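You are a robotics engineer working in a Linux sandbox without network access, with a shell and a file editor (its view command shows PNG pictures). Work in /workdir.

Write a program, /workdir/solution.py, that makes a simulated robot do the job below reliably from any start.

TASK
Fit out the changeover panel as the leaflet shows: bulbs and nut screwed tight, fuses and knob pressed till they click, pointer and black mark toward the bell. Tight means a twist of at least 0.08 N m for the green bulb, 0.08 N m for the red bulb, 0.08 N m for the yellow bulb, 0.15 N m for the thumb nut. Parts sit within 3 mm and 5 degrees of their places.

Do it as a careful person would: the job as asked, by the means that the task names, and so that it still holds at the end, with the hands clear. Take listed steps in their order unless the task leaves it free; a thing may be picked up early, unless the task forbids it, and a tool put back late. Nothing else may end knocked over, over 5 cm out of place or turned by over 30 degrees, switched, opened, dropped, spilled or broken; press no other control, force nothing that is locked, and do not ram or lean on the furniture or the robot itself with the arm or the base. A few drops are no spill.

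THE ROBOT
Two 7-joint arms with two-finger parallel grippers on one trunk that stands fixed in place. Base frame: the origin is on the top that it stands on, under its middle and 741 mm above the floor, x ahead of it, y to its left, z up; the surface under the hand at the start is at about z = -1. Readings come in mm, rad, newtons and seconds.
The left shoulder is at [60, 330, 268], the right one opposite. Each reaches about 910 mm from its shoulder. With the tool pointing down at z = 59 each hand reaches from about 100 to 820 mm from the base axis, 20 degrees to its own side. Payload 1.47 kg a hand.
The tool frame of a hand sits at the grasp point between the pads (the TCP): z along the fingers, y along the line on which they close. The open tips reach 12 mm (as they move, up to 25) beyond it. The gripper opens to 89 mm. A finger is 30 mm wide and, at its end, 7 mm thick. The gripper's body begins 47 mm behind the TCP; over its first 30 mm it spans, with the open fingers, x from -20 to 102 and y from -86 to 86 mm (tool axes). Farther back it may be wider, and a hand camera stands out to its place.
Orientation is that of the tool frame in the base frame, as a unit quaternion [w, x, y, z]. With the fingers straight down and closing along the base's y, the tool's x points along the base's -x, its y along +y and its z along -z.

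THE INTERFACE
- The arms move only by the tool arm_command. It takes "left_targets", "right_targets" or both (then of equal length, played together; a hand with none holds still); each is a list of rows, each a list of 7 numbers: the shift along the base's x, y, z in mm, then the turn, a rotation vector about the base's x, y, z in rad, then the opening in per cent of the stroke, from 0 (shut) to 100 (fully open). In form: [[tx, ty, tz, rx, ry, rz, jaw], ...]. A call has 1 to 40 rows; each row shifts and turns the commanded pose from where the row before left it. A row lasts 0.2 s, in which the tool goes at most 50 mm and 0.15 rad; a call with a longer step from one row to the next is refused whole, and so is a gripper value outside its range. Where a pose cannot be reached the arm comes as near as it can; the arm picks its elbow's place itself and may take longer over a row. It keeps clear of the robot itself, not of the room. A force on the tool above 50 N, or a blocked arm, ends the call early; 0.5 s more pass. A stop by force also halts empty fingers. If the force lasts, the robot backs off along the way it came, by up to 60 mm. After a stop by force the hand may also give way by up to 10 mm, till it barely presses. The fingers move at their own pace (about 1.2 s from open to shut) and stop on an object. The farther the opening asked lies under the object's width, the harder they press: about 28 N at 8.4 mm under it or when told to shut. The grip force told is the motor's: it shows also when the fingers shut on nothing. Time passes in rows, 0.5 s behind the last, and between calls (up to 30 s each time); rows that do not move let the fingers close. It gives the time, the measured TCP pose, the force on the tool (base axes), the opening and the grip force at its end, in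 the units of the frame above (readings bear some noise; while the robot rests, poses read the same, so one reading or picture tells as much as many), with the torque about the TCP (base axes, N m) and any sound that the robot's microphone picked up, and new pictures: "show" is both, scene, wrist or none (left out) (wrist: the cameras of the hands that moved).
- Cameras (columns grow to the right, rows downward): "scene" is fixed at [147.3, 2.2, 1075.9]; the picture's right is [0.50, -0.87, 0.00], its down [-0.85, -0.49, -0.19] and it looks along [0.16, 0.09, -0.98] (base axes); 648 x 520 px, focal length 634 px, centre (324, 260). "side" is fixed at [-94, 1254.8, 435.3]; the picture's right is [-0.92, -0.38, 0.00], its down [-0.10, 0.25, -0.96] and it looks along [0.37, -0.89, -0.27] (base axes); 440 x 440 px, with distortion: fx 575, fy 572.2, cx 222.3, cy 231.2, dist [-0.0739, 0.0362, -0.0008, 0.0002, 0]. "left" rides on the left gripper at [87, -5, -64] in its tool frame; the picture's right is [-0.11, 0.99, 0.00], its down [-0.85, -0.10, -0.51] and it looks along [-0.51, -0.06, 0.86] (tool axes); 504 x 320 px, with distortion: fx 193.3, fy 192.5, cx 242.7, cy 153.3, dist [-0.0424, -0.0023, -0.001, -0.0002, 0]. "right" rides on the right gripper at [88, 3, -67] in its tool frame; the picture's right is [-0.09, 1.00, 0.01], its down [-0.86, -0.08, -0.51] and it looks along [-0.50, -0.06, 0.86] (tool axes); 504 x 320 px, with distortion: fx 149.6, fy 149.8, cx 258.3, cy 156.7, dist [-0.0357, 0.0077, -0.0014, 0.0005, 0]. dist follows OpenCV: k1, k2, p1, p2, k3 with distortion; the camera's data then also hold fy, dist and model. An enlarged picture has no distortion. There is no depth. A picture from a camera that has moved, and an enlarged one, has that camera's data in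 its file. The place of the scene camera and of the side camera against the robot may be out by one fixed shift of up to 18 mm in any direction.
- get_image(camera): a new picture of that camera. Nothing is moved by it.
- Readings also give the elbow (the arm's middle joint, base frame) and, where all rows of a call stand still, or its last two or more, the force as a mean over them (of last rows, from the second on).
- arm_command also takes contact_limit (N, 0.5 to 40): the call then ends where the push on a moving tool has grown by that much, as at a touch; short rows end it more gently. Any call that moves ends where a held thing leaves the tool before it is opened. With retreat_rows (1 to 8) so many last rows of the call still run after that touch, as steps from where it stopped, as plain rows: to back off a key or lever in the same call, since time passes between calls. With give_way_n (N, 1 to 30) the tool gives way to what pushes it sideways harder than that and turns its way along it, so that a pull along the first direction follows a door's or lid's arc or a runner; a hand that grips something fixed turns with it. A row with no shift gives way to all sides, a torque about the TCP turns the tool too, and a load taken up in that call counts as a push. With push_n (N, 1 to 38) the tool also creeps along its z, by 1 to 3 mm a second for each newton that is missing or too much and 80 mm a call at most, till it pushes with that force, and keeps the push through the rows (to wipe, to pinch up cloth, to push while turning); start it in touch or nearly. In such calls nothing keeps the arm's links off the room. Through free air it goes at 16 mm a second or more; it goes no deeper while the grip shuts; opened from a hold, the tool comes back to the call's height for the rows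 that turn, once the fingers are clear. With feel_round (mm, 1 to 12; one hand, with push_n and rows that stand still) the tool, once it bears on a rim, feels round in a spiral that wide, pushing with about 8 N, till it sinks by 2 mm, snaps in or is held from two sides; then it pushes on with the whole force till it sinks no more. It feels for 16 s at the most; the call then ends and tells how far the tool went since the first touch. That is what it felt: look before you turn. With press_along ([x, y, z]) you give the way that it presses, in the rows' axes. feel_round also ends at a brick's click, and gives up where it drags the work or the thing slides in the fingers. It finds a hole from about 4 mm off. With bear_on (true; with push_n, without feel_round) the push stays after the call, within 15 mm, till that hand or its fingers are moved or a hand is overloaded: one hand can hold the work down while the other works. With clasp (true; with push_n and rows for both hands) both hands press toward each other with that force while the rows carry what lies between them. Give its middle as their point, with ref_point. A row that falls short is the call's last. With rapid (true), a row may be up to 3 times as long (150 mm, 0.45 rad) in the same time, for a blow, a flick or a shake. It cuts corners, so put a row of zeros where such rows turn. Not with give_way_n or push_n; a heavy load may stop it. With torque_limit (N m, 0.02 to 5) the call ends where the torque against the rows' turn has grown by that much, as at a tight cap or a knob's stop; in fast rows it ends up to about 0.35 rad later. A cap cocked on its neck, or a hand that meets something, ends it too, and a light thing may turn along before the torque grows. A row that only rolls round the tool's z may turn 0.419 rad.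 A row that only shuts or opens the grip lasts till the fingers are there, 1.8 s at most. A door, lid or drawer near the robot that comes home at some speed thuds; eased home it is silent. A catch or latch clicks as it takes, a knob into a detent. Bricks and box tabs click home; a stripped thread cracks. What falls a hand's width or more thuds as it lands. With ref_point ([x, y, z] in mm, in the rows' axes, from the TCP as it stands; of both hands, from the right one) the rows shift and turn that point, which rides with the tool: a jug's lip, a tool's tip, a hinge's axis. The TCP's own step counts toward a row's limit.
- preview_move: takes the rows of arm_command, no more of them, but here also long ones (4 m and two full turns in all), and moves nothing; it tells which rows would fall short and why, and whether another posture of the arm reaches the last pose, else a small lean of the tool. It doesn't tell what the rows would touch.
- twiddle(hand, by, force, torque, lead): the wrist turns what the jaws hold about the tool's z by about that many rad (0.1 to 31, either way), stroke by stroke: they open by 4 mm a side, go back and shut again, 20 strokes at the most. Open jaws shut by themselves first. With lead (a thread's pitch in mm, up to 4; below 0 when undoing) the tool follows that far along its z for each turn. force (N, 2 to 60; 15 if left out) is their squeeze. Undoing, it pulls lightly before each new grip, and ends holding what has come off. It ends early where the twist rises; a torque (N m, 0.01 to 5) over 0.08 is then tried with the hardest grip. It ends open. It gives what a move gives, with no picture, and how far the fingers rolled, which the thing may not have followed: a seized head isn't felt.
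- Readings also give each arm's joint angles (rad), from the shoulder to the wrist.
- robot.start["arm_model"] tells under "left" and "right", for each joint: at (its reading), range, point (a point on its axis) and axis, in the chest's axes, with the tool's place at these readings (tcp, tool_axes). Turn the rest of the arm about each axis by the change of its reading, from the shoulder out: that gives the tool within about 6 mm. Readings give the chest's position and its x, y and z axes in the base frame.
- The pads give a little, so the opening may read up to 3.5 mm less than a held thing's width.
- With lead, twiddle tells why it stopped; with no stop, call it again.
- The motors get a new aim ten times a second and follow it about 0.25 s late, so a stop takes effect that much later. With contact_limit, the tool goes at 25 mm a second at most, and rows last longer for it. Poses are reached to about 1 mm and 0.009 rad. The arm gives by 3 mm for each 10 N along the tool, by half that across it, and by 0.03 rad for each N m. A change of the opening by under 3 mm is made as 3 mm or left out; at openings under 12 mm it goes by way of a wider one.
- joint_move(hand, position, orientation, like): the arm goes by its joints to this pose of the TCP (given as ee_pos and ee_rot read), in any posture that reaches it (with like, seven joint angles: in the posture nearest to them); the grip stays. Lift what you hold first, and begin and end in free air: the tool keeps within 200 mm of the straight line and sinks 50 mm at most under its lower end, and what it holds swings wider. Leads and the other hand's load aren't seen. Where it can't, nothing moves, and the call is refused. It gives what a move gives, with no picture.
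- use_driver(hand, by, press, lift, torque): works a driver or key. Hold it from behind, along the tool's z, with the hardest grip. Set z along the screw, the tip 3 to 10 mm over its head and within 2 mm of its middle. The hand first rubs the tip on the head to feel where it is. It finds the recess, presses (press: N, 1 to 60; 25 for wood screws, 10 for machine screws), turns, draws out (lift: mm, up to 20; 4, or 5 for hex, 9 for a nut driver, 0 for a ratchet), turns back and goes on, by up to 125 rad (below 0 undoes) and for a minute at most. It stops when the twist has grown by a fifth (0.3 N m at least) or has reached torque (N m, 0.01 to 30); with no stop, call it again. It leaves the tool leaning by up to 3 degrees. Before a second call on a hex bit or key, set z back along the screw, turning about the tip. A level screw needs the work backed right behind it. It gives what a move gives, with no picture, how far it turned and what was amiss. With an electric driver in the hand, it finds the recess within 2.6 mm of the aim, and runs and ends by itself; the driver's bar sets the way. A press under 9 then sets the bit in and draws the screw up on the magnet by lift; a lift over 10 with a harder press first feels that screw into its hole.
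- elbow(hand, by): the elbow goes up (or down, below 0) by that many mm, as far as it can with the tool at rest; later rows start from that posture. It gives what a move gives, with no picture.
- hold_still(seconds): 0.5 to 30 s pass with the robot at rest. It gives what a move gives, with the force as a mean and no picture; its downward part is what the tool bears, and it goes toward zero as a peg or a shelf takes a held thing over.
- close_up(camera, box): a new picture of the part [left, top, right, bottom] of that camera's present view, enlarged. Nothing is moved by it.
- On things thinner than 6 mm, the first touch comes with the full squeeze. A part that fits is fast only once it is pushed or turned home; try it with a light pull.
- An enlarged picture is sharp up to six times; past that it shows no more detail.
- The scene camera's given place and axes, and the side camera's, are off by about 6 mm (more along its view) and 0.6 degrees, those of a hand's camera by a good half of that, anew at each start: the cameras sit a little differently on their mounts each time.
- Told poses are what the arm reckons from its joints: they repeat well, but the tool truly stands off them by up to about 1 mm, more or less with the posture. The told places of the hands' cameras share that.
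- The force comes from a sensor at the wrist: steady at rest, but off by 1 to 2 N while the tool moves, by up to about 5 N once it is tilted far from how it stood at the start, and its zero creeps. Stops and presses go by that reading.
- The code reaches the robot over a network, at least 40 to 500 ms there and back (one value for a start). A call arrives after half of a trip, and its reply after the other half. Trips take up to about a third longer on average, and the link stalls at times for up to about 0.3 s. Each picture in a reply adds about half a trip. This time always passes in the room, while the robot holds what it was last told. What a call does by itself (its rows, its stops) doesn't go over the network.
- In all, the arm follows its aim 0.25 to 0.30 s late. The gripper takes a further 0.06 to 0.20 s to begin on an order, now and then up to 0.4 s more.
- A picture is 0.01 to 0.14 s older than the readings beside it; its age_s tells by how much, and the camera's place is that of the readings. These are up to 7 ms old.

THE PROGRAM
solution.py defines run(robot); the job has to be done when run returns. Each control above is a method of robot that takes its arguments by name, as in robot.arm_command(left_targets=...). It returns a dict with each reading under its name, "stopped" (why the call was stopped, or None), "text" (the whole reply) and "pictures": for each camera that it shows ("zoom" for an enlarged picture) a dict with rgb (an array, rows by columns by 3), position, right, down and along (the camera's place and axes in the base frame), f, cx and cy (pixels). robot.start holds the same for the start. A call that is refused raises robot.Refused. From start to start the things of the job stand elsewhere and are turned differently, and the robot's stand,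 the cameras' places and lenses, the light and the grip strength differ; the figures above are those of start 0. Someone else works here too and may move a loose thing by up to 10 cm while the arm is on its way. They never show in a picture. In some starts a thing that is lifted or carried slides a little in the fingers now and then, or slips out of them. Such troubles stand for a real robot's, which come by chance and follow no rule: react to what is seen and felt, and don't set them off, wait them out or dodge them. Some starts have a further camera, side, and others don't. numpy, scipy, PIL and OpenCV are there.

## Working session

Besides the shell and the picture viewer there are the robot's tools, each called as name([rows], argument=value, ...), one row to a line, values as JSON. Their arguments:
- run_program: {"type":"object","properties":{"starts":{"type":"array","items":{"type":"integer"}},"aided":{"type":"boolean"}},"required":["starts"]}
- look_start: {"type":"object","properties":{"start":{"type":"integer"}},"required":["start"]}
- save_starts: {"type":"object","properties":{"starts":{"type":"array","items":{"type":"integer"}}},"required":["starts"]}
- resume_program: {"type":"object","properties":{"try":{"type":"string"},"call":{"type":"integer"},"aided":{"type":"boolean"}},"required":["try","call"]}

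Start 0 reads:
time: 0.0
left_ee_pos: [389.1, 321.8, 304.6]
left_ee_rot: [0.001, 0.0, 1.0, 0.0]
left_force: [0.0, 0.0, 0.0]
left_ft_torque: [0.0, 0.0, 0.0]
left_grip_width: 88.8
left_finger_force: 0.1
left_joint angles: [0.656, -0.597, -0.482, 2.292, -0.267, 1.396, -2.847]
left_elbow: [-25.0, 425.9, 537.0]
right_ee_pos: [383.2, -80.6, 313.6]
right_ee_rot: [0.0, 0.0, 1.0, 0.0]
right_force: [0.0, 0.0, 0.0]
right_ft_torque: [0.0, 0.0, 0.0]
right_grip_width: 88.8
right_finger_force: 0.1
right_joint angles: [0.775, -0.241, -0.105, 2.047, -0.026, 1.335, -2.461]
right_elbow: [50.0, -348.0, 565.1]
chest position: [-0.1, -0.0, 268.0]
chest axes: [[1.0, -0.0002, 0.0], [0.0002, 1.0, 0.0], [0.0, 0.0, 1.0]]
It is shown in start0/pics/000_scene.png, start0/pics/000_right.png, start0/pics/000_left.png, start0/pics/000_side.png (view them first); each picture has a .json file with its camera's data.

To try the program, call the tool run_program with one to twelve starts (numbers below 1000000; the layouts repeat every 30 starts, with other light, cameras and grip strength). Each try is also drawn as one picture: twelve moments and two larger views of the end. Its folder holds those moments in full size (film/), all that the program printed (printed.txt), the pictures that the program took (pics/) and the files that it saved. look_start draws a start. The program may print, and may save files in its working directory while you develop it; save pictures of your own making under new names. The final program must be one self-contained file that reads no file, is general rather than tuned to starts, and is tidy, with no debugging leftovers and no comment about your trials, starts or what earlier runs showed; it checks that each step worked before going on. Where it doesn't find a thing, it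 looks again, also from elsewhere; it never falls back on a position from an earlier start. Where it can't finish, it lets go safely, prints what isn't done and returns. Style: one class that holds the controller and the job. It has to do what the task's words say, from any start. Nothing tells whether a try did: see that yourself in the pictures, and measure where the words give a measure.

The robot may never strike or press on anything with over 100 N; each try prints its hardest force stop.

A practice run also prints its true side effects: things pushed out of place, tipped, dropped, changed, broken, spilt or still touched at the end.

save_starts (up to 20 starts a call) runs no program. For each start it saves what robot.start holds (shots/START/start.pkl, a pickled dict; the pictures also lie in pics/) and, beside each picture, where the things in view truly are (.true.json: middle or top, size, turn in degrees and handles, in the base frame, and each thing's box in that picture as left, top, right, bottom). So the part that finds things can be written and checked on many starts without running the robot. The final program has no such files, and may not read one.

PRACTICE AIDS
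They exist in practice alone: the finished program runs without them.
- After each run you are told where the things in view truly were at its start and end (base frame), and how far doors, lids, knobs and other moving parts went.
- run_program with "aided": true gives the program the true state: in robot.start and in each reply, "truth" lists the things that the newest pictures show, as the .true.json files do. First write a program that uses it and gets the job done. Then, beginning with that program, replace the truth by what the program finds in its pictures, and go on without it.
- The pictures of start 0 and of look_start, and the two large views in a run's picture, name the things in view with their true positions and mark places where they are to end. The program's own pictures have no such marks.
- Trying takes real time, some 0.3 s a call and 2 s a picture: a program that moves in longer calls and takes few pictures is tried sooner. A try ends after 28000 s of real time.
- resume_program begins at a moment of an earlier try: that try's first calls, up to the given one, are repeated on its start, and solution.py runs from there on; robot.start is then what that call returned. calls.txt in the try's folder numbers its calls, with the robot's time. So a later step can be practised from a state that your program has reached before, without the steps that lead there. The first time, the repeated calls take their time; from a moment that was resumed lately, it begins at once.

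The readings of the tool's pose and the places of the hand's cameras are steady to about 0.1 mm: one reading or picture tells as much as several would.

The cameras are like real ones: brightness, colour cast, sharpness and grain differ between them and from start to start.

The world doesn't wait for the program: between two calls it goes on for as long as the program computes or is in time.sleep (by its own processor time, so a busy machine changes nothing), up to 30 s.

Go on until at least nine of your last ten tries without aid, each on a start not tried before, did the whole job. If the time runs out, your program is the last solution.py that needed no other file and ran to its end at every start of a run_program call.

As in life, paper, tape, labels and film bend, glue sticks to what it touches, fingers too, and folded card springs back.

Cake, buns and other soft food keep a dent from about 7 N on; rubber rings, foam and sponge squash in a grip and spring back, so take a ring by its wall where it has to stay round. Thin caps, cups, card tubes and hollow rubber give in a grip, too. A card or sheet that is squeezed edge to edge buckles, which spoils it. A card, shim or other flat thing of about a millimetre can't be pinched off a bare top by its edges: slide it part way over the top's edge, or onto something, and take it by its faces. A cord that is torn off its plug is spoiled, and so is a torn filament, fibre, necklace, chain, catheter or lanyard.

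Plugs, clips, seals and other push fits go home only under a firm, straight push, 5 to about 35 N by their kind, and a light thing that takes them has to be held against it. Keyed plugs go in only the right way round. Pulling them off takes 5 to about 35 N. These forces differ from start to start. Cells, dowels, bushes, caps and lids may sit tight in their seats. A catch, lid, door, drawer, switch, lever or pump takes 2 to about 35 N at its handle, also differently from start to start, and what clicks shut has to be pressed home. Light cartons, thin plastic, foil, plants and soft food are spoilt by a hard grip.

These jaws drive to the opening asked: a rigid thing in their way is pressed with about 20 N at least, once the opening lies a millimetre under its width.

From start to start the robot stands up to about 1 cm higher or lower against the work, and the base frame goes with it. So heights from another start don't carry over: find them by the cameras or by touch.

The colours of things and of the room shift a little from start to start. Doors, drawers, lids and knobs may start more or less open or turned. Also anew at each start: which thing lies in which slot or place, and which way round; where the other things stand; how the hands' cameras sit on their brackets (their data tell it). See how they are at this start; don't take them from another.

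```bash
cd /workdir; ls -laR . | head -50; cat start0/pics/*.json; nproc; free -g; python3 -c "import cv2, numpy, scipy, sys; print(cv2.__version__, numpy.__version__, scipy.__version__, sys.version)"
```

```text
.:
total 16
drwxr-xr-x  4 agent agent 4096 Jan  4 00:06 .
drwxr-xr-x 22 root  root  4096 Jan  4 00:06 ..
drwxr-xr-x  2 agent agent 4096 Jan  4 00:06 pics
drwxr-xr-x  3 agent agent 4096 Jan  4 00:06 start0

./pics:
total 8
drwxr-xr-x 2 agent agent 4096 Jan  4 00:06 .
drwxr-xr-x 4 agent agent 4096 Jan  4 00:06 ..

./start0:
total 12
drwxr-xr-x 3 agent agent 4096 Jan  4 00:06 .
drwxr-xr-x 4 agent agent 4096 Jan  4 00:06 ..
drwxr-xr-x 2 agent agent 4096 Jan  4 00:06 pics

./start0/pics:
total 1304
drwxr-xr-x 2 agent agent   4096 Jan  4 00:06 .
drwxr-xr-x 3 agent agent   4096 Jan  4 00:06 ..
-rw-r--r-- 1 agent agent    275 Jan  1  1970 000_left.json
-rw-r--r-- 1 agent agent 246450 Jan  1  1970 000_left.png
-rw-r--r-- 1 agent agent    276 Jan  1  1970 000_right.json
-rw-r--r-- 1 agent agent 221118 Jan  1  1970 000_right.png
-rw-r--r-- 1 agent agent    190 Jan  1  1970 000_scene.json
-rw-r--r-- 1 agent agent 521769 Jan  1  1970 000_scene.png
-rw-r--r-- 1 agent agent    275 Jan  1  1970 000_side.json
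-rw-r--r-- 1 agent agent 313617 Jan  1  1970 000_side.png
{"position": [301.9, 316.4, 368.1], "right": [0.1114, 0.9938, 0.0006], "down": [0.8523, -0.0958, 0.5141], "along": [0.511, -0.0568, -0.8578], "f": 193.3, "cx": 242.7, "cy": 153.3, "fy": 192.5, "dist": [-0.0424, -0.0023, -0.001, -0.0002, 0], "model": "radial", "age_s": 0.105}{"position": [295.1, -78.2, 380.0], "right": [0.0961, 0.9953, -0.0125], "down": [0.8598, -0.0766, 0.5049], "along": [0.5016, -0.0593, -0.8631], "f": 149.6, "cx": 258.3, "cy": 156.7, "fy": 149.8, "dist": [-0.0357, 0.0077, -0.0014, 0.0005, 0], "model": "radial", "age_s": 0.106}{"position": [147.3, 2.2, 1075.9], "right": [0.5, -0.866, 0.0], "down": [-0.8508, -0.4912, -0.1866], "along": [0.1616, 0.0933, -0.9824], "f": 633.7, "cx": 324.0, "cy": 260.0, "age_s": 0.095}{"position": [-94.0, 1254.8, 435.3], "right": [-0.9241, -0.3821, 0.0], "down": [-0.102, 0.2467, -0.9637], "along": [0.3682, -0.8906, -0.2669], "f": 575.0, "cx": 222.3, "cy": 231.2, "fy": 572.2, "dist": [-0.0739, 0.0362, -0.0008, 0.0002, 0], "model": "radial", "age_s": 0.101}2
               total        used        free      shared  buff/cache   available
Mem:               3           0           3           0           0           3
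Swap:              0           0           0
4.12.0 2.3.5 1.16.1 3.13.15 (main, Aug  5 2026, 12:25:43) [GCC 15.3.0]
```

View /workdir/start0/pics/000_scene.png

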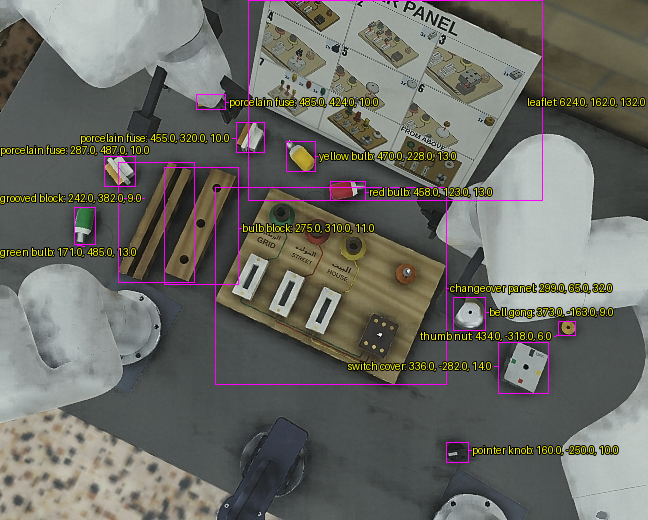

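View /workdir/start0/pics/000_right.png

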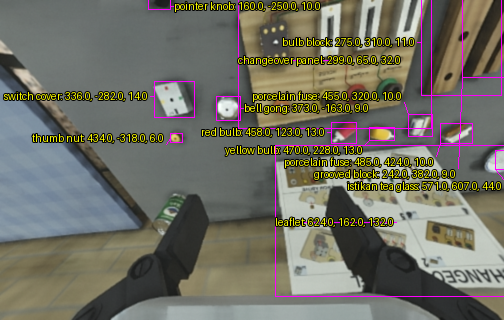

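View /workdir/start0/pics/000_left.png

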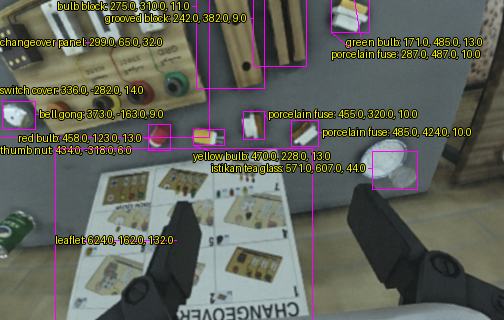

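View /workdir/start0/pics/000_side.png

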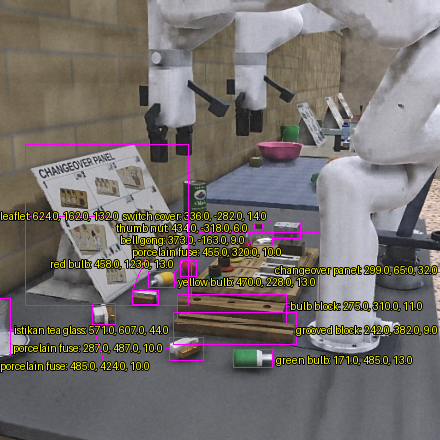

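save_starts(starts=[0,1,2,3,4,5,6,7,8,9,10,11,12,13,14,15,16,17,18,19])

```text
shots/0: start.pkl, pics/000_scene.true.json, pics/000_right.true.json, pics/000_left.true.json, pics/000_side.true.json
shots/1: start.pkl, pics/000_scene.true.json, pics/000_right.true.json, pics/000_left.true.json, pics/000_side.true.json
shots/2: start.pkl, pics/000_scene.true.json, pics/000_right.true.json, pics/000_left.true.json, pics/000_side.true.json
shots/3: start.pkl, pics/000_scene.true.json, pics/000_right.true.json, pics/000_left.true.json, pics/000_side.true.json
shots/4: start.pkl, pics/000_scene.true.json, pics/000_right.true.json, pics/000_left.true.json, pics/000_side.true.json
shots/5: start.pkl, pics/000_scene.true.json, pics/000_right.true.json, pics/000_left.true.json, pics/000_side.true.json
shots/6: start.pkl, pics/000_scene.true.json, pics/000_right.true.json, pics/000_left.true.json, pics/000_side.true.json
shots/7: start.pkl, pics/000_scene.true.json, pics/000_right.true.json, pics/000_left.true.json, pics/000_side.true.json
shots/8: start.pkl, pics/000_scene.true.json, pics/000_right.true.json, pics/000_left.true.json, pics/000_side.true.json
shots/9: start.pkl, pics/000_scene.true.json, pics/000_right.true.json, pics/000_left.true.json, pics/000_side.true.json
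shots/10: start.pkl, pics/000_scene.true.json, pics/000_right.true.json, pics/000_left.true.json, pics/000_side.true.json
shots/11: start.pkl, pics/000_scene.true.json, pics/000_right.true.json, pics/000_left.true.json, pics/000_side.true.json
shots/12: start.pkl, pics/000_scene.true.json, pics/000_right.true.json, pics/000_left.true.json, pics/000_side.true.json
shots/13: start.pkl, pics/000_scene.true.json, pics/000_right.true.json, pics/000_left.true.json, pics/000_side.true.json
shots/14: start.pkl, pics/000_scene.true.json, pics/000_right.true.json, pics/000_left.true.json, pics/000_side.true.json
shots/15: start.pkl, pics/000_scene.true.json, pics/000_right.true.json, pics/000_left.true.json, pics/000_side.true.json
shots/16: start.pkl, pics/000_scene.true.json, pics/000_right.true.json, pics/000_left.true.json, pics/000_side.true.json
shots/17: start.pkl, pics/000_scene.true.json, pics/000_right.true.json, pics/000_left.true.json, pics/000_side.true.json
shots/18: start.pkl, pics/000_scene.true.json, pics/000_right.true.json, pics/000_left.true.json, pics/000_side.true.json
shots/19: start.pkl, pics/000_scene.true.json, pics/000_right.true.json, pics/000_left.true.json, pics/000_side.true.json
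```

```bash
cd /workdir; cat > solution.py <<'E'
import numpy as np, pickle
from PIL import Image
def run(robot):
    s=robot.start
    print(s.keys()); print(s['text'])
    print(s.get('truth'))
    print(s['arm_model'])
    for i,b in enumerate([[245,0,400,110],[340,0,545,130],[245,60,400,190],[370,80,520,205],[215,185,345,315],[330,240,460,385],[440,280,590,400],[225,110,375,215],[60,140,240,290]]):
        r=robot.close_up(camera='scene',box=b)
        print(r['text'])
        print({k:(v if k!='rgb' else v.shape) for k,v in r['pictures']['zoom'].items()})
E
```

```text
(no output)
```

run_program(starts=[0], aided=true)

```text
start 0: the program ran to its end; ended at 1 s after 9 calls; force stops 0; side effects: none; picture: runs/002_start0/film.png
truly, at the start (base frame, mm): changeover panel middle [299.0, 65.0, 32.0], turned -85.0 degrees; switch cover middle [336.0, -282.0, 14.0], turned -85.0 degrees; bell gong middle [373.0, -163.0, 9.0], turned -20.0 degrees; green bulb middle [171.0, 485.0, 13.0], turned 104.0 degrees; red bulb middle [458.0, 123.0, 13.0], turned 81.0 degrees; yellow bulb middle [470.0, 228.0, 13.0], turned -108.0 degrees; porcelain fuse middle [287.0, 487.0, 10.0], turned -21.0 degrees; porcelain fuse middle [455.0, 320.0, 10.0], turned -84.0 degrees; porcelain fuse middle [485.0, 424.0, 10.0], turned 40.0 degrees; pointer knob middle [160.0, -250.0, 10.0], turned 38.0 degrees; thumb nut middle [434.0, -318.0, 6.0], turned -46.0 degrees; bulb block middle [275.0, 310.0, 11.0], turned -82.0 degrees; grooved block middle [242.0, 382.0, 9.0], turned -82.0 degrees; leaflet middle [624.0, 162.0, 132.0], turned -87.0 degrees; istikan tea glass middle [571.0, 607.0, 44.0], turned -29.0 degrees
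truly, at the end (base frame, mm): changeover panel middle [299.0, 65.0, 32.0], turned -85.0 degrees; switch cover middle [336.0, -282.0, 14.0], turned -85.0 degrees; bell gong middle [373.0, -163.0, 9.0], turned -20.0 degrees; green bulb middle [171.0, 485.0, 13.0], turned 104.0 degrees; red bulb middle [458.0, 123.0, 13.0], turned 81.0 degrees; yellow bulb middle [470.0, 228.0, 13.0], turned -108.0 degrees; porcelain fuse middle [287.0, 487.0, 10.0], turned -21.0 degrees; porcelain fuse middle [455.0, 320.0, 10.0], turned -84.0 degrees; porcelain fuse middle [485.0, 424.0, 10.0], turned 40.0 degrees; pointer knob middle [160.0, -250.0, 10.0], turned 38.0 degrees; thumb nut middle [434.0, -318.0, 6.0], turned -46.0 degrees; bulb block middle [275.0, 310.0, 11.0], turned -82.0 degrees; grooved block middle [242.0, 382.0, 9.0], turned -82.0 degrees; leaflet middle [624.0, 162.0, 132.0], turned -87.0 degrees; istikan tea glass middle [571.0, 607.0, 44.0], turned -29.0 degrees
,  0.0933, -0.9824]), 'f': 2649.4, 'cx': 330.3, 'cy': 1087.0, 'age_s': 0.112, 'rgb': (520, 648, 3)}
3.16 times; it has an f, cx and cy of its own
{'position': array([ 147.3,    2.2, 1075.9]), 'right': array([ 0.5  , -0.866,  0.   ]), 'down': array([-0.8508, -0.4912, -0.1866]), 'along': array([ 0.1616,  0.0933, -0.9824]), 'f': 2003.2, 'cx': -50.6, 'cy': 821.9, 'age_s': 0.098, 'rgb': (520, 648, 3)}
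4.00 times; it has an f, cx and cy of its own
{'position': array([ 147.3,    2.2, 1075.9]), 'right': array([ 0.5  , -0.866,  0.   ]), 'down': array([-0.8508, -0.4912, -0.1866]), 'along': array([ 0.1616,  0.0933, -0.9824]), 'f': 2535.0, 'cx': 330.0, 'cy': 800.0, 'age_s': 0.108, 'rgb': (520, 648, 3)}
4.16 times; it has an f, cx and cy of its own
{'position': array([ 147.3,    2.2, 1075.9]), 'right': array([ 0.5  , -0.866,  0.   ]), 'down': array([-0.8508, -0.4912, -0.1866]), 'along': array([ 0.1616,  0.0933, -0.9824]), 'f': 2636.4, 'cx': -179.4, 'cy': 748.8, 'age_s': 0.117, 'rgb': (520, 648, 3)}
4.00 times; it has an f, cx and cy of its own
{'position': array([ 147.3,    2.2, 1075.9]), 'right': array([ 0.5  , -0.866,  0.   ]), 'down': array([-0.8508, -0.4912, -0.1866]), 'along': array([ 0.1616,  0.0933, -0.9824]), 'f': 2535.0, 'cx': 500.0, 'cy': 300.0, 'age_s': 0.103, 'rgb': (520, 648, 3)}
3.59 times; it has an f, cx and cy of its own
{'position': array([ 147.3,    2.2, 1075.9]), 'right': array([ 0.5  , -0.866,  0.   ]), 'down': array([-0.8508, -0.4912, -0.1866]), 'along': array([ 0.1616,  0.0933, -0.9824]), 'f': 2272.7, 'cx': 69.4, 'cy': 71.7, 'age_s': 0.113, 'rgb': (520, 648, 3)}
4.32 times; it has an f, cx and cy of its own
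{'position': array([ 147.3,    2.2, 1075.9]), 'right': array([ 0.5  , -0.866,  0.   ]), 'down': array([-0.8508, -0.4912, -0.1866]), 'along': array([ 0.1616,  0.0933, -0.9824]), 'f': 2737.8, 'cx': -501.1, 'cy': -85.6, 'age_s': 0.099, 'rgb': (520, 648, 3)}
4.32 times; it has an f, cx and cy of its own
{'position': array([ 147.3,    2.2, 1075.9]), 'right': array([ 0.5  , -0.866,  0.   ]), 'down': array([-0.8508, -0.4912, -0.1866]), 'along': array([ 0.1616,  0.0933, -0.9824]), 'f': 2737.8, 'cx': 427.7, 'cy': 681.2, 'age_s': 0.109, 'rgb': (520, 648, 3)}
3.47 times; it has an f, cx and cy of its own
{'position': array([ 147.3,    2.2, 1075.9]), 'right': array([ 0.5  , -0.866,  0.   ]), 'down': array([-0.8508, -0.4912, -0.1866]), 'along': array([ 0.1616,  0.0933, -0.9824]), 'f': 2197.0, 'cx': 927.2, 'cy': 416.0, 'age_s': 0.095, 'rgb': (520, 648, 3)}
```

```bash
cd /workdir; ls -R runs/002_start0; head -c 9000 runs/002_start0/printed.txt; echo; cat shots/0/pics/000_scene.true.json; cat runs/002_start0/calls.txt
```

```text
runs/002_start0:
calls.txt
film
film.png
pics
printed.txt
solution.py

runs/002_start0/film:
00_0s.png
01_0s.png
02_0s.png
03_0s.png
04_0s.png
05_0s.png
06_1s.png
07_1s.png
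08_1s.png
09_1s.png
10_1s.png
11_1s.png

runs/002_start0/pics:
000_left.json
000_left.png
000_right.json
000_right.png
000_scene.json
000_scene.png
000_side.json
000_side.png
001_zoom.json
001_zoom.png
002_zoom.json
002_zoom.png
003_zoom.json
003_zoom.png
004_zoom.json
004_zoom.png
005_zoom.json
005_zoom.png
006_zoom.json
006_zoom.png
007_zoom.json
007_zoom.png
008_zoom.json
008_zoom.png
009_zoom.json
009_zoom.png
dict_keys(['stopped', 'text', 'time', 'left_ee_pos', 'left_ee_rot', 'left_force', 'left_ft_torque', 'left_grip_width', 'left_finger_force', 'left_joint angles', 'left_elbow', 'right_ee_pos', 'right_ee_rot', 'right_force', 'right_ft_torque', 'right_grip_width', 'right_finger_force', 'right_joint angles', 'right_elbow', 'chest position', 'chest axes', 'truth', 'pictures', 'arm_model'])
time: 0.0
left_ee_pos: [389.1, 321.8, 304.6]
left_ee_rot: [0.001, 0.0, 1.0, 0.0]
left_force: [0.0, 0.0, 0.0]
left_ft_torque: [0.0, 0.0, 0.0]
left_grip_width: 88.8
left_finger_force: 0.1
left_joint angles: [0.656, -0.597, -0.482, 2.292, -0.267, 1.396, -2.847]
left_elbow: [-25.0, 425.9, 537.0]
right_ee_pos: [383.2, -80.6, 313.6]
right_ee_rot: [0.0, 0.0, 1.0, 0.0]
right_force: [0.0, 0.0, 0.0]
right_ft_torque: [0.0, 0.0, 0.0]
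right_grip_width: 88.8
right_finger_force: 0.1
right_joint angles: [0.775, -0.241, -0.105, 2.047, -0.026, 1.335, -2.461]
right_elbow: [50.0, -348.0, 565.1]
chest position: [-0.1, -0.0, 268.0]
chest axes: [[1.0, -0.0002, 0.0], [0.0002, 1.0, 0.0], [0.0, 0.0, 1.0]]
[{'name': 'changeover panel', 'centre': [299.0, 65.0, 32.0], 'size': [330.0, 220.0, 65.0], 'yaw': -85.0, 'tilt': 0, 'foot_top_z': [-1.0, 64.0]}, {'name': 'switch cover', 'centre': [336.0, -282.0, 14.0], 'size': [54.0, 66.0, 30.0], 'yaw': -85.0, 'tilt': 0, 'foot_top_z': [-1.0, 29.0]}, {'name': 'bell gong', 'centre': [373.0, -163.0, 9.0], 'size': [56.0, 56.0, 20.0], 'yaw': -20.0, 'tilt': 0, 'foot_top_z': [-1.0, 19.0]}, {'name': 'green bulb', 'centre': [171.0, 485.0, 13.0], 'size': [28.0, 28.0, 61.0], 'yaw': 104.0, 'tilt': 90, 'foot_top_z': [-1.0, 27.0]}, {'name': 'red bulb', 'centre': [458.0, 123.0, 13.0], 'size': [28.0, 28.0, 61.0], 'yaw': 81.0, 'tilt': 90, 'foot_top_z': [-1.0, 27.0]}, {'name': 'yellow bulb', 'centre': [470.0, 228.0, 13.0], 'size': [28.0, 28.0, 61.0], 'yaw': -108.0, 'tilt': 90, 'foot_top_z': [-1.0, 27.0]}, {'name': 'porcelain fuse', 'centre': [287.0, 487.0, 10.0], 'size': [22.0, 52.0, 36.0], 'yaw': -21.0, 'tilt': 90, 'foot_top_z': [-1.0, 21.0]}, {'name': 'porcelain fuse', 'centre': [455.0, 320.0, 10.0], 'size': [22.0, 52.0, 36.0], 'yaw': -84.0, 'tilt': 90, 'foot_top_z': [-1.0, 21.0]}, {'name': 'porcelain fuse', 'centre': [485.0, 424.0, 10.0], 'size': [22.0, 52.0, 36.0], 'yaw': 40.0, 'tilt': 90, 'foot_top_z': [-1.0, 21.0]}, {'name': 'pointer knob', 'centre': [160.0, -250.0, 10.0], 'size': [30.0, 32.0, 21.0], 'yaw': 38.0, 'tilt': 0, 'foot_top_z': [-1.0, 20.0]}, {'name': 'thumb nut', 'centre': [434.0, -318.0, 6.0], 'size': [23.0, 22.0, 14.0], 'yaw': -46.0, 'tilt': 0, 'foot_top_z': [-1.0, 13.0]}, {'name':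 'bulb block', 'centre': [275.0, 310.0, 11.0], 'size': [45.0, 200.0, 24.0], 'yaw': -82.0, 'tilt': 0, 'foot_top_z': [-1.0, 23.0]}, {'name': 'grooved block', 'centre': [242.0, 382.0, 9.0], 'size': [44.0, 210.0, 19.0], 'yaw': -82.0, 'tilt': 0, 'foot_top_z': [-1.0, 18.0]}, {'name': 'leaflet', 'centre': [624.0, 162.0, 132.0], 'size': [420.0, 193.0, 265.0], 'yaw': -87.0, 'tilt': 0, 'foot_top_z': [-1.0, 264.0]}, {'name': 'istikan tea glass', 'centre': [571.0, 607.0, 44.0], 'size': [49.0, 49.0, 83.0], 'yaw': -29.0, 'tilt': 0, 'foot_top_z': [3.0, 86.0]}]
{'left': {'at': [0.65642, -0.5962, -0.48223, 2.29092, -0.26704, 1.39696, -2.84681], 'range': [[-3.05433, 3.05433], [-2.02458, 2.05949], [-3.05433, 3.05433], [-0.05236, 3.15905], [-3.05433, 3.05433], [-1.65806, 3.10669], [-3.05433, 3.05433]], 'point': [[60.0, 330.0, 0.0], [60.0, 330.0, 0.0], [-70.3, 430.4, 242.5], [-25.0, 426.2, 268.6], [316.1, 344.1, 283.4], [316.1, 344.1, 283.4], [389.0, 321.9, 186.5]], 'axis': [[0.0, 0.0, -1.0], [0.6103, 0.7921, 0.0], [0.4448, -0.3427, -0.8275], [0.2367, 0.936, -0.2604], [-0.9427, 0.2862, 0.1718], [0.2904, 0.9569, -0.0005], [-0.001, 0.0008, 1.0]], 'slides': [False, False, False, False, False, False, False], 'tcp': [389.1, 321.8, 36.7], 'tool_axes': [[-1.0, -0.0002, -0.001], [-0.0002, 1.0, -0.0008], [0.001, -0.0008, -1.0]]}, 'right': {'at': [0.77545, -0.24155, -0.10455, 2.0471, -0.02548, 1.33483, -2.46144], 'range': [[-3.05433, 3.05433], [-2.02458, 2.05949], [-3.05433, 3.05433], [-0.05236, 3.15905], [-3.05433, 3.05433], [-1.65806, 3.10669], [-3.05433, 3.05433]], 'point': [[60.0, -330.0, 0.0], [60.0, -330.0, 0.0], [9.9, -379.1, 284.5], [50.0, -347.5, 297.0], [324.3, -128.3, 292.3], [324.3, -128.3, 292.3], [383.4, -80.5, 195.3]], 'axis': [[0.0, 0.0, 1.0], [-0.7, 0.7142, 0.0], [-0.1709, -0.1675, 0.971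], [-0.6238, 0.7812, 0.025], [0.7561, 0.6113, -0.2338], [-0.6287, 0.7777, 0.0001], [-0.0001, 0.0001, -1.0]], 'slides': [False, False, False, False, False, False, False], 'tcp': [383.4, -80.5, 45.5], 'tool_axes': [[-1.0, 0.0004, 0.0001], [0.0004, 1.0, 0.0001], [-0.0001, 0.0001, -1.0]]}}
4.18 times; it has an f, cx and cy of its own
{'position': array([ 147.3,    2.2, 1075.9]), 'right': array([ 0.5  , -0.866,  0.   ]), 'down': array([-0.8508, -0.4912, -0.1866]), 'along': array([ 0.1616,  0.0933, -0.9824]), 'f': 2649.4, 'cx': 330.3, 'cy': 1087.0, 'age_s': 0.112, 'rgb': (520, 648, 3)}
3.16 times; it has an f, cx and cy of its own
{'position': array([ 147.3,    2.2, 1075.9]), 'right': array([ 0.5  , -0.866,  0.   ]), 'down': array([-0.8508, -0.4912, -0.1866]), 'along': array([ 0.1616,  0.0933, -0.9824]), 'f': 2003.2, 'cx': -50.6, 'cy': 821.9, 'age_s': 0.098, 'rgb': (520, 648, 3)}
4.00 times; it has an f, cx and cy of its own
{'position': array([ 147.3,    2.2, 1075.9]), 'right': array([ 0.5  , -0.866,  0.   ]), 'down': array([-0.8508, -0.4912, -0.1866]), 'along': array([ 0.1616,  0.0933, -0.9824]), 'f': 2535.0, 'cx': 330.0, 'cy': 800.0, 'age_s': 0.108, 'rgb': (520, 648, 3)}
4.16 times; it has an f, cx and cy of its own
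{'position': array([ 147.3,    2.2, 1075.9]), 'right': array([ 0.5  , -0.866,  0.   ]), 'down': array([-0.8508, -0.4912, -0.1866]), 'along': array([ 0.1616,  0.0933, -0.9824]), 'f': 2636.4, 'cx': -179.4, 'cy': 748.8, 'age_s': 0.117, 'rgb': (520, 648, 3)}
4.00 times; it has an f, cx and cy of its own
{'position': array([ 147.3,    2.2, 1075.9]), 'right': array([ 0.5  , -0.866,  0.   ]), 'down': array([-0.8508, -0.4912, -0.1866]), 'along': array([ 0.1616,  0.0933, -0.9824]), 'f': 2535.0, 'cx': 500.0, 'cy': 300.0, 'age_s': 0.103, 'rgb': (520, 648, 3)}
3.59 times; it has an f, cx and cy of its own
{'position': array([ 147.3,    2.2, 1075.9]), 'right': array([ 0.5  , -0.866,  0.   ]), 'down': array([-0.8508, -0.4912, -0.1866]), 'along': array([ 0.1616,  0.0933, -0.9824]), 'f': 2272.7, 'cx': 69.4, 'cy': 71.7, 'age_s': 0.113, 'rgb': (520, 648, 3)}
4.32 times; it has an f, cx and cy of its own
{'position': array([ 147.3,    2.2, 1075.9]), 'right': array([ 0.5  , -0.866,  0.   ]), 'down': array([-0.8508, -0.4912, -0.1866]), 'along': array([ 0.1616,  0.0933, -0.9824]), 'f': 2737.8, 'cx': -501.1, 'cy': -85.6, 'age_s': 0.099, 'rgb': (520, 648, 3)}
4.32 times; it has an f, cx and cy of its own
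{'position': array([ 147.3,    2.2, 1075.9]), 'right': array([ 0.5  , -0.866,  0.   ]), 'down': array([-0.8508, -0.4912, -0.1866]), 'along': array([ 0.1616,  0.0933, -0.9824]), 'f': 2737.8, 'cx': 427.7, 'cy': 681.2, 'age_s': 0.109, 'rgb': (520, 648, 3)}
3.47 times; it has an f, cx and cy of its own
{'position': array([ 147.3,    2.2, 1075.9]), 'right': array([ 0.5  , -0.866,  0.   ]), 'down': array([-0.8508, -0.4912, -0.1866]), 'along': array([ 0.1616,  0.0933, -0.9824]), 'f': 2197.0, 'cx': 927.2, 'cy': 416.0, 'age_s': 0.095, 'rgb': (520, 648, 3)}

{"time_s": 0.0, "things": [{"name": "changeover panel", "centre": [299.0, 65.0, 32.0], "size": [330.0, 220.0, 65.0], "yaw": -85.0, "tilt": 0, "foot_top_z": [-1.0, 64.0], "box": [215, 187, 446, 384]}, {"name": "switch cover", "centre": [336.0, -282.0, 14.0], "size": [54.0, 66.0, 30.0], "yaw": -85.0, "tilt": 0, "foot_top_z": [-1.0, 29.0], "box": [498, 342, 548, 393]}, {"name": "bell gong", "centre": [373.0, -163.0, 9.0], "size": [56.0, 56.0, 20.0], "yaw": -20.0, "tilt": 0, "foot_top_z": [-1.0, 19.0], "box": [453, 297, 485, 330]}, {"name": "green bulb", "centre": [171.0, 485.0, 13.0], "size": [28.0, 28.0, 61.0], "yaw": 104.0, "tilt": 90, "foot_top_z": [-1.0, 27.0], "box": [74, 207, 95, 244]}, {"name": "red bulb", "centre": [458.0, 123.0, 13.0], "size": [28.0, 28.0, 61.0], "yaw": 81.0, "tilt": 90, "foot_top_z": [-1.0, 27.0], "box": [330, 181, 365, 200]}, {"name": "yellow bulb", "centre": [470.0, 228.0, 13.0], "size": [28.0, 28.0, 61.0], "yaw": -108.0, "tilt": 90, "foot_top_z": [-1.0, 27.0], "box": [286, 141, 315, 171]}, {"name": "porcelain fuse", "centre": [287.0, 487.0, 10.0], "size": [22.0, 52.0, 36.0], "yaw": -21.0, "tilt": 90, "foot_top_z": [-1.0, 21.0], "box": [104, 156, 135, 186]}, {"name": "porcelain fuse", "centre": [455.0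, 320.0, 10.0], "size": [22.0, 52.0, 36.0], "yaw": -84.0, "tilt": 90, "foot_top_z": [-1.0, 21.0], "box": [236, 122, 264, 152]}, {"name": "porcelain fuse", "centre": [485.0, 424.0, 10.0], "size": [22.0, 52.0, 36.0], "yaw": 40.0, "tilt": 90, "foot_top_z": [-1.0, 21.0], "box": [196, 94, 225, 109]}, {"name": "pointer knob", "centre": [160.0, -250.0, 10.0], "size": [30.0, 32.0, 21.0], "yaw": 38.0, "tilt": 0, "foot_top_z": [-1.0, 20.0], "box": [446, 442, 468, 462]}, {"name": "thumb nut", "centre": [434.0, -318.0, 6.0], "size": [23.0, 22.0, 14.0], "yaw": -46.0, "tilt": 0, "foot_top_z": [-1.0, 13.0], "box": [558, 321, 575, 335]}, {"name": "bulb block", "centre": [275.0, 310.0, 11.0], "size": [45.0, 200.0, 24.0], "yaw": -82.0, "tilt": 0, "foot_top_z": [-1.0, 23.0], "box": [164, 167, 238, 284]}, {"name": "grooved block", "centre": [242.0, 382.0, 9.0], "size": [44.0, 210.0, 19.0], "yaw": -82.0, "tilt": 0, "foot_top_z": [-1.0, 18.0], "box": [118, 162, 194, 282]}, {"name": "leaflet", "centre": [624.0, 162.0, 132.0], "size": [420.0, 193.0, 265.0], "yaw": -87.0, "tilt": 0, "foot_top_z": [-1.0, 264.0], "box": [248, 0, 542, 200]}, {"name": "istikan tea glass", "centre": [571.0, 607.0, 44.0], "size": [49.0, 49.0, 83.0], "yaw": -29.0, "tilt": 0, "foot_top_z": [3.0, 86.0]}]}1 0.1 s close_up
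2 0.2 s close_up
3 0.3 s close_up
4 0.4 s close_up
5 0.5 s close_up
6 0.6 s close_up
7 0.7 s close_up
8 0.8 s close_up
9 1.0 s close_up
```

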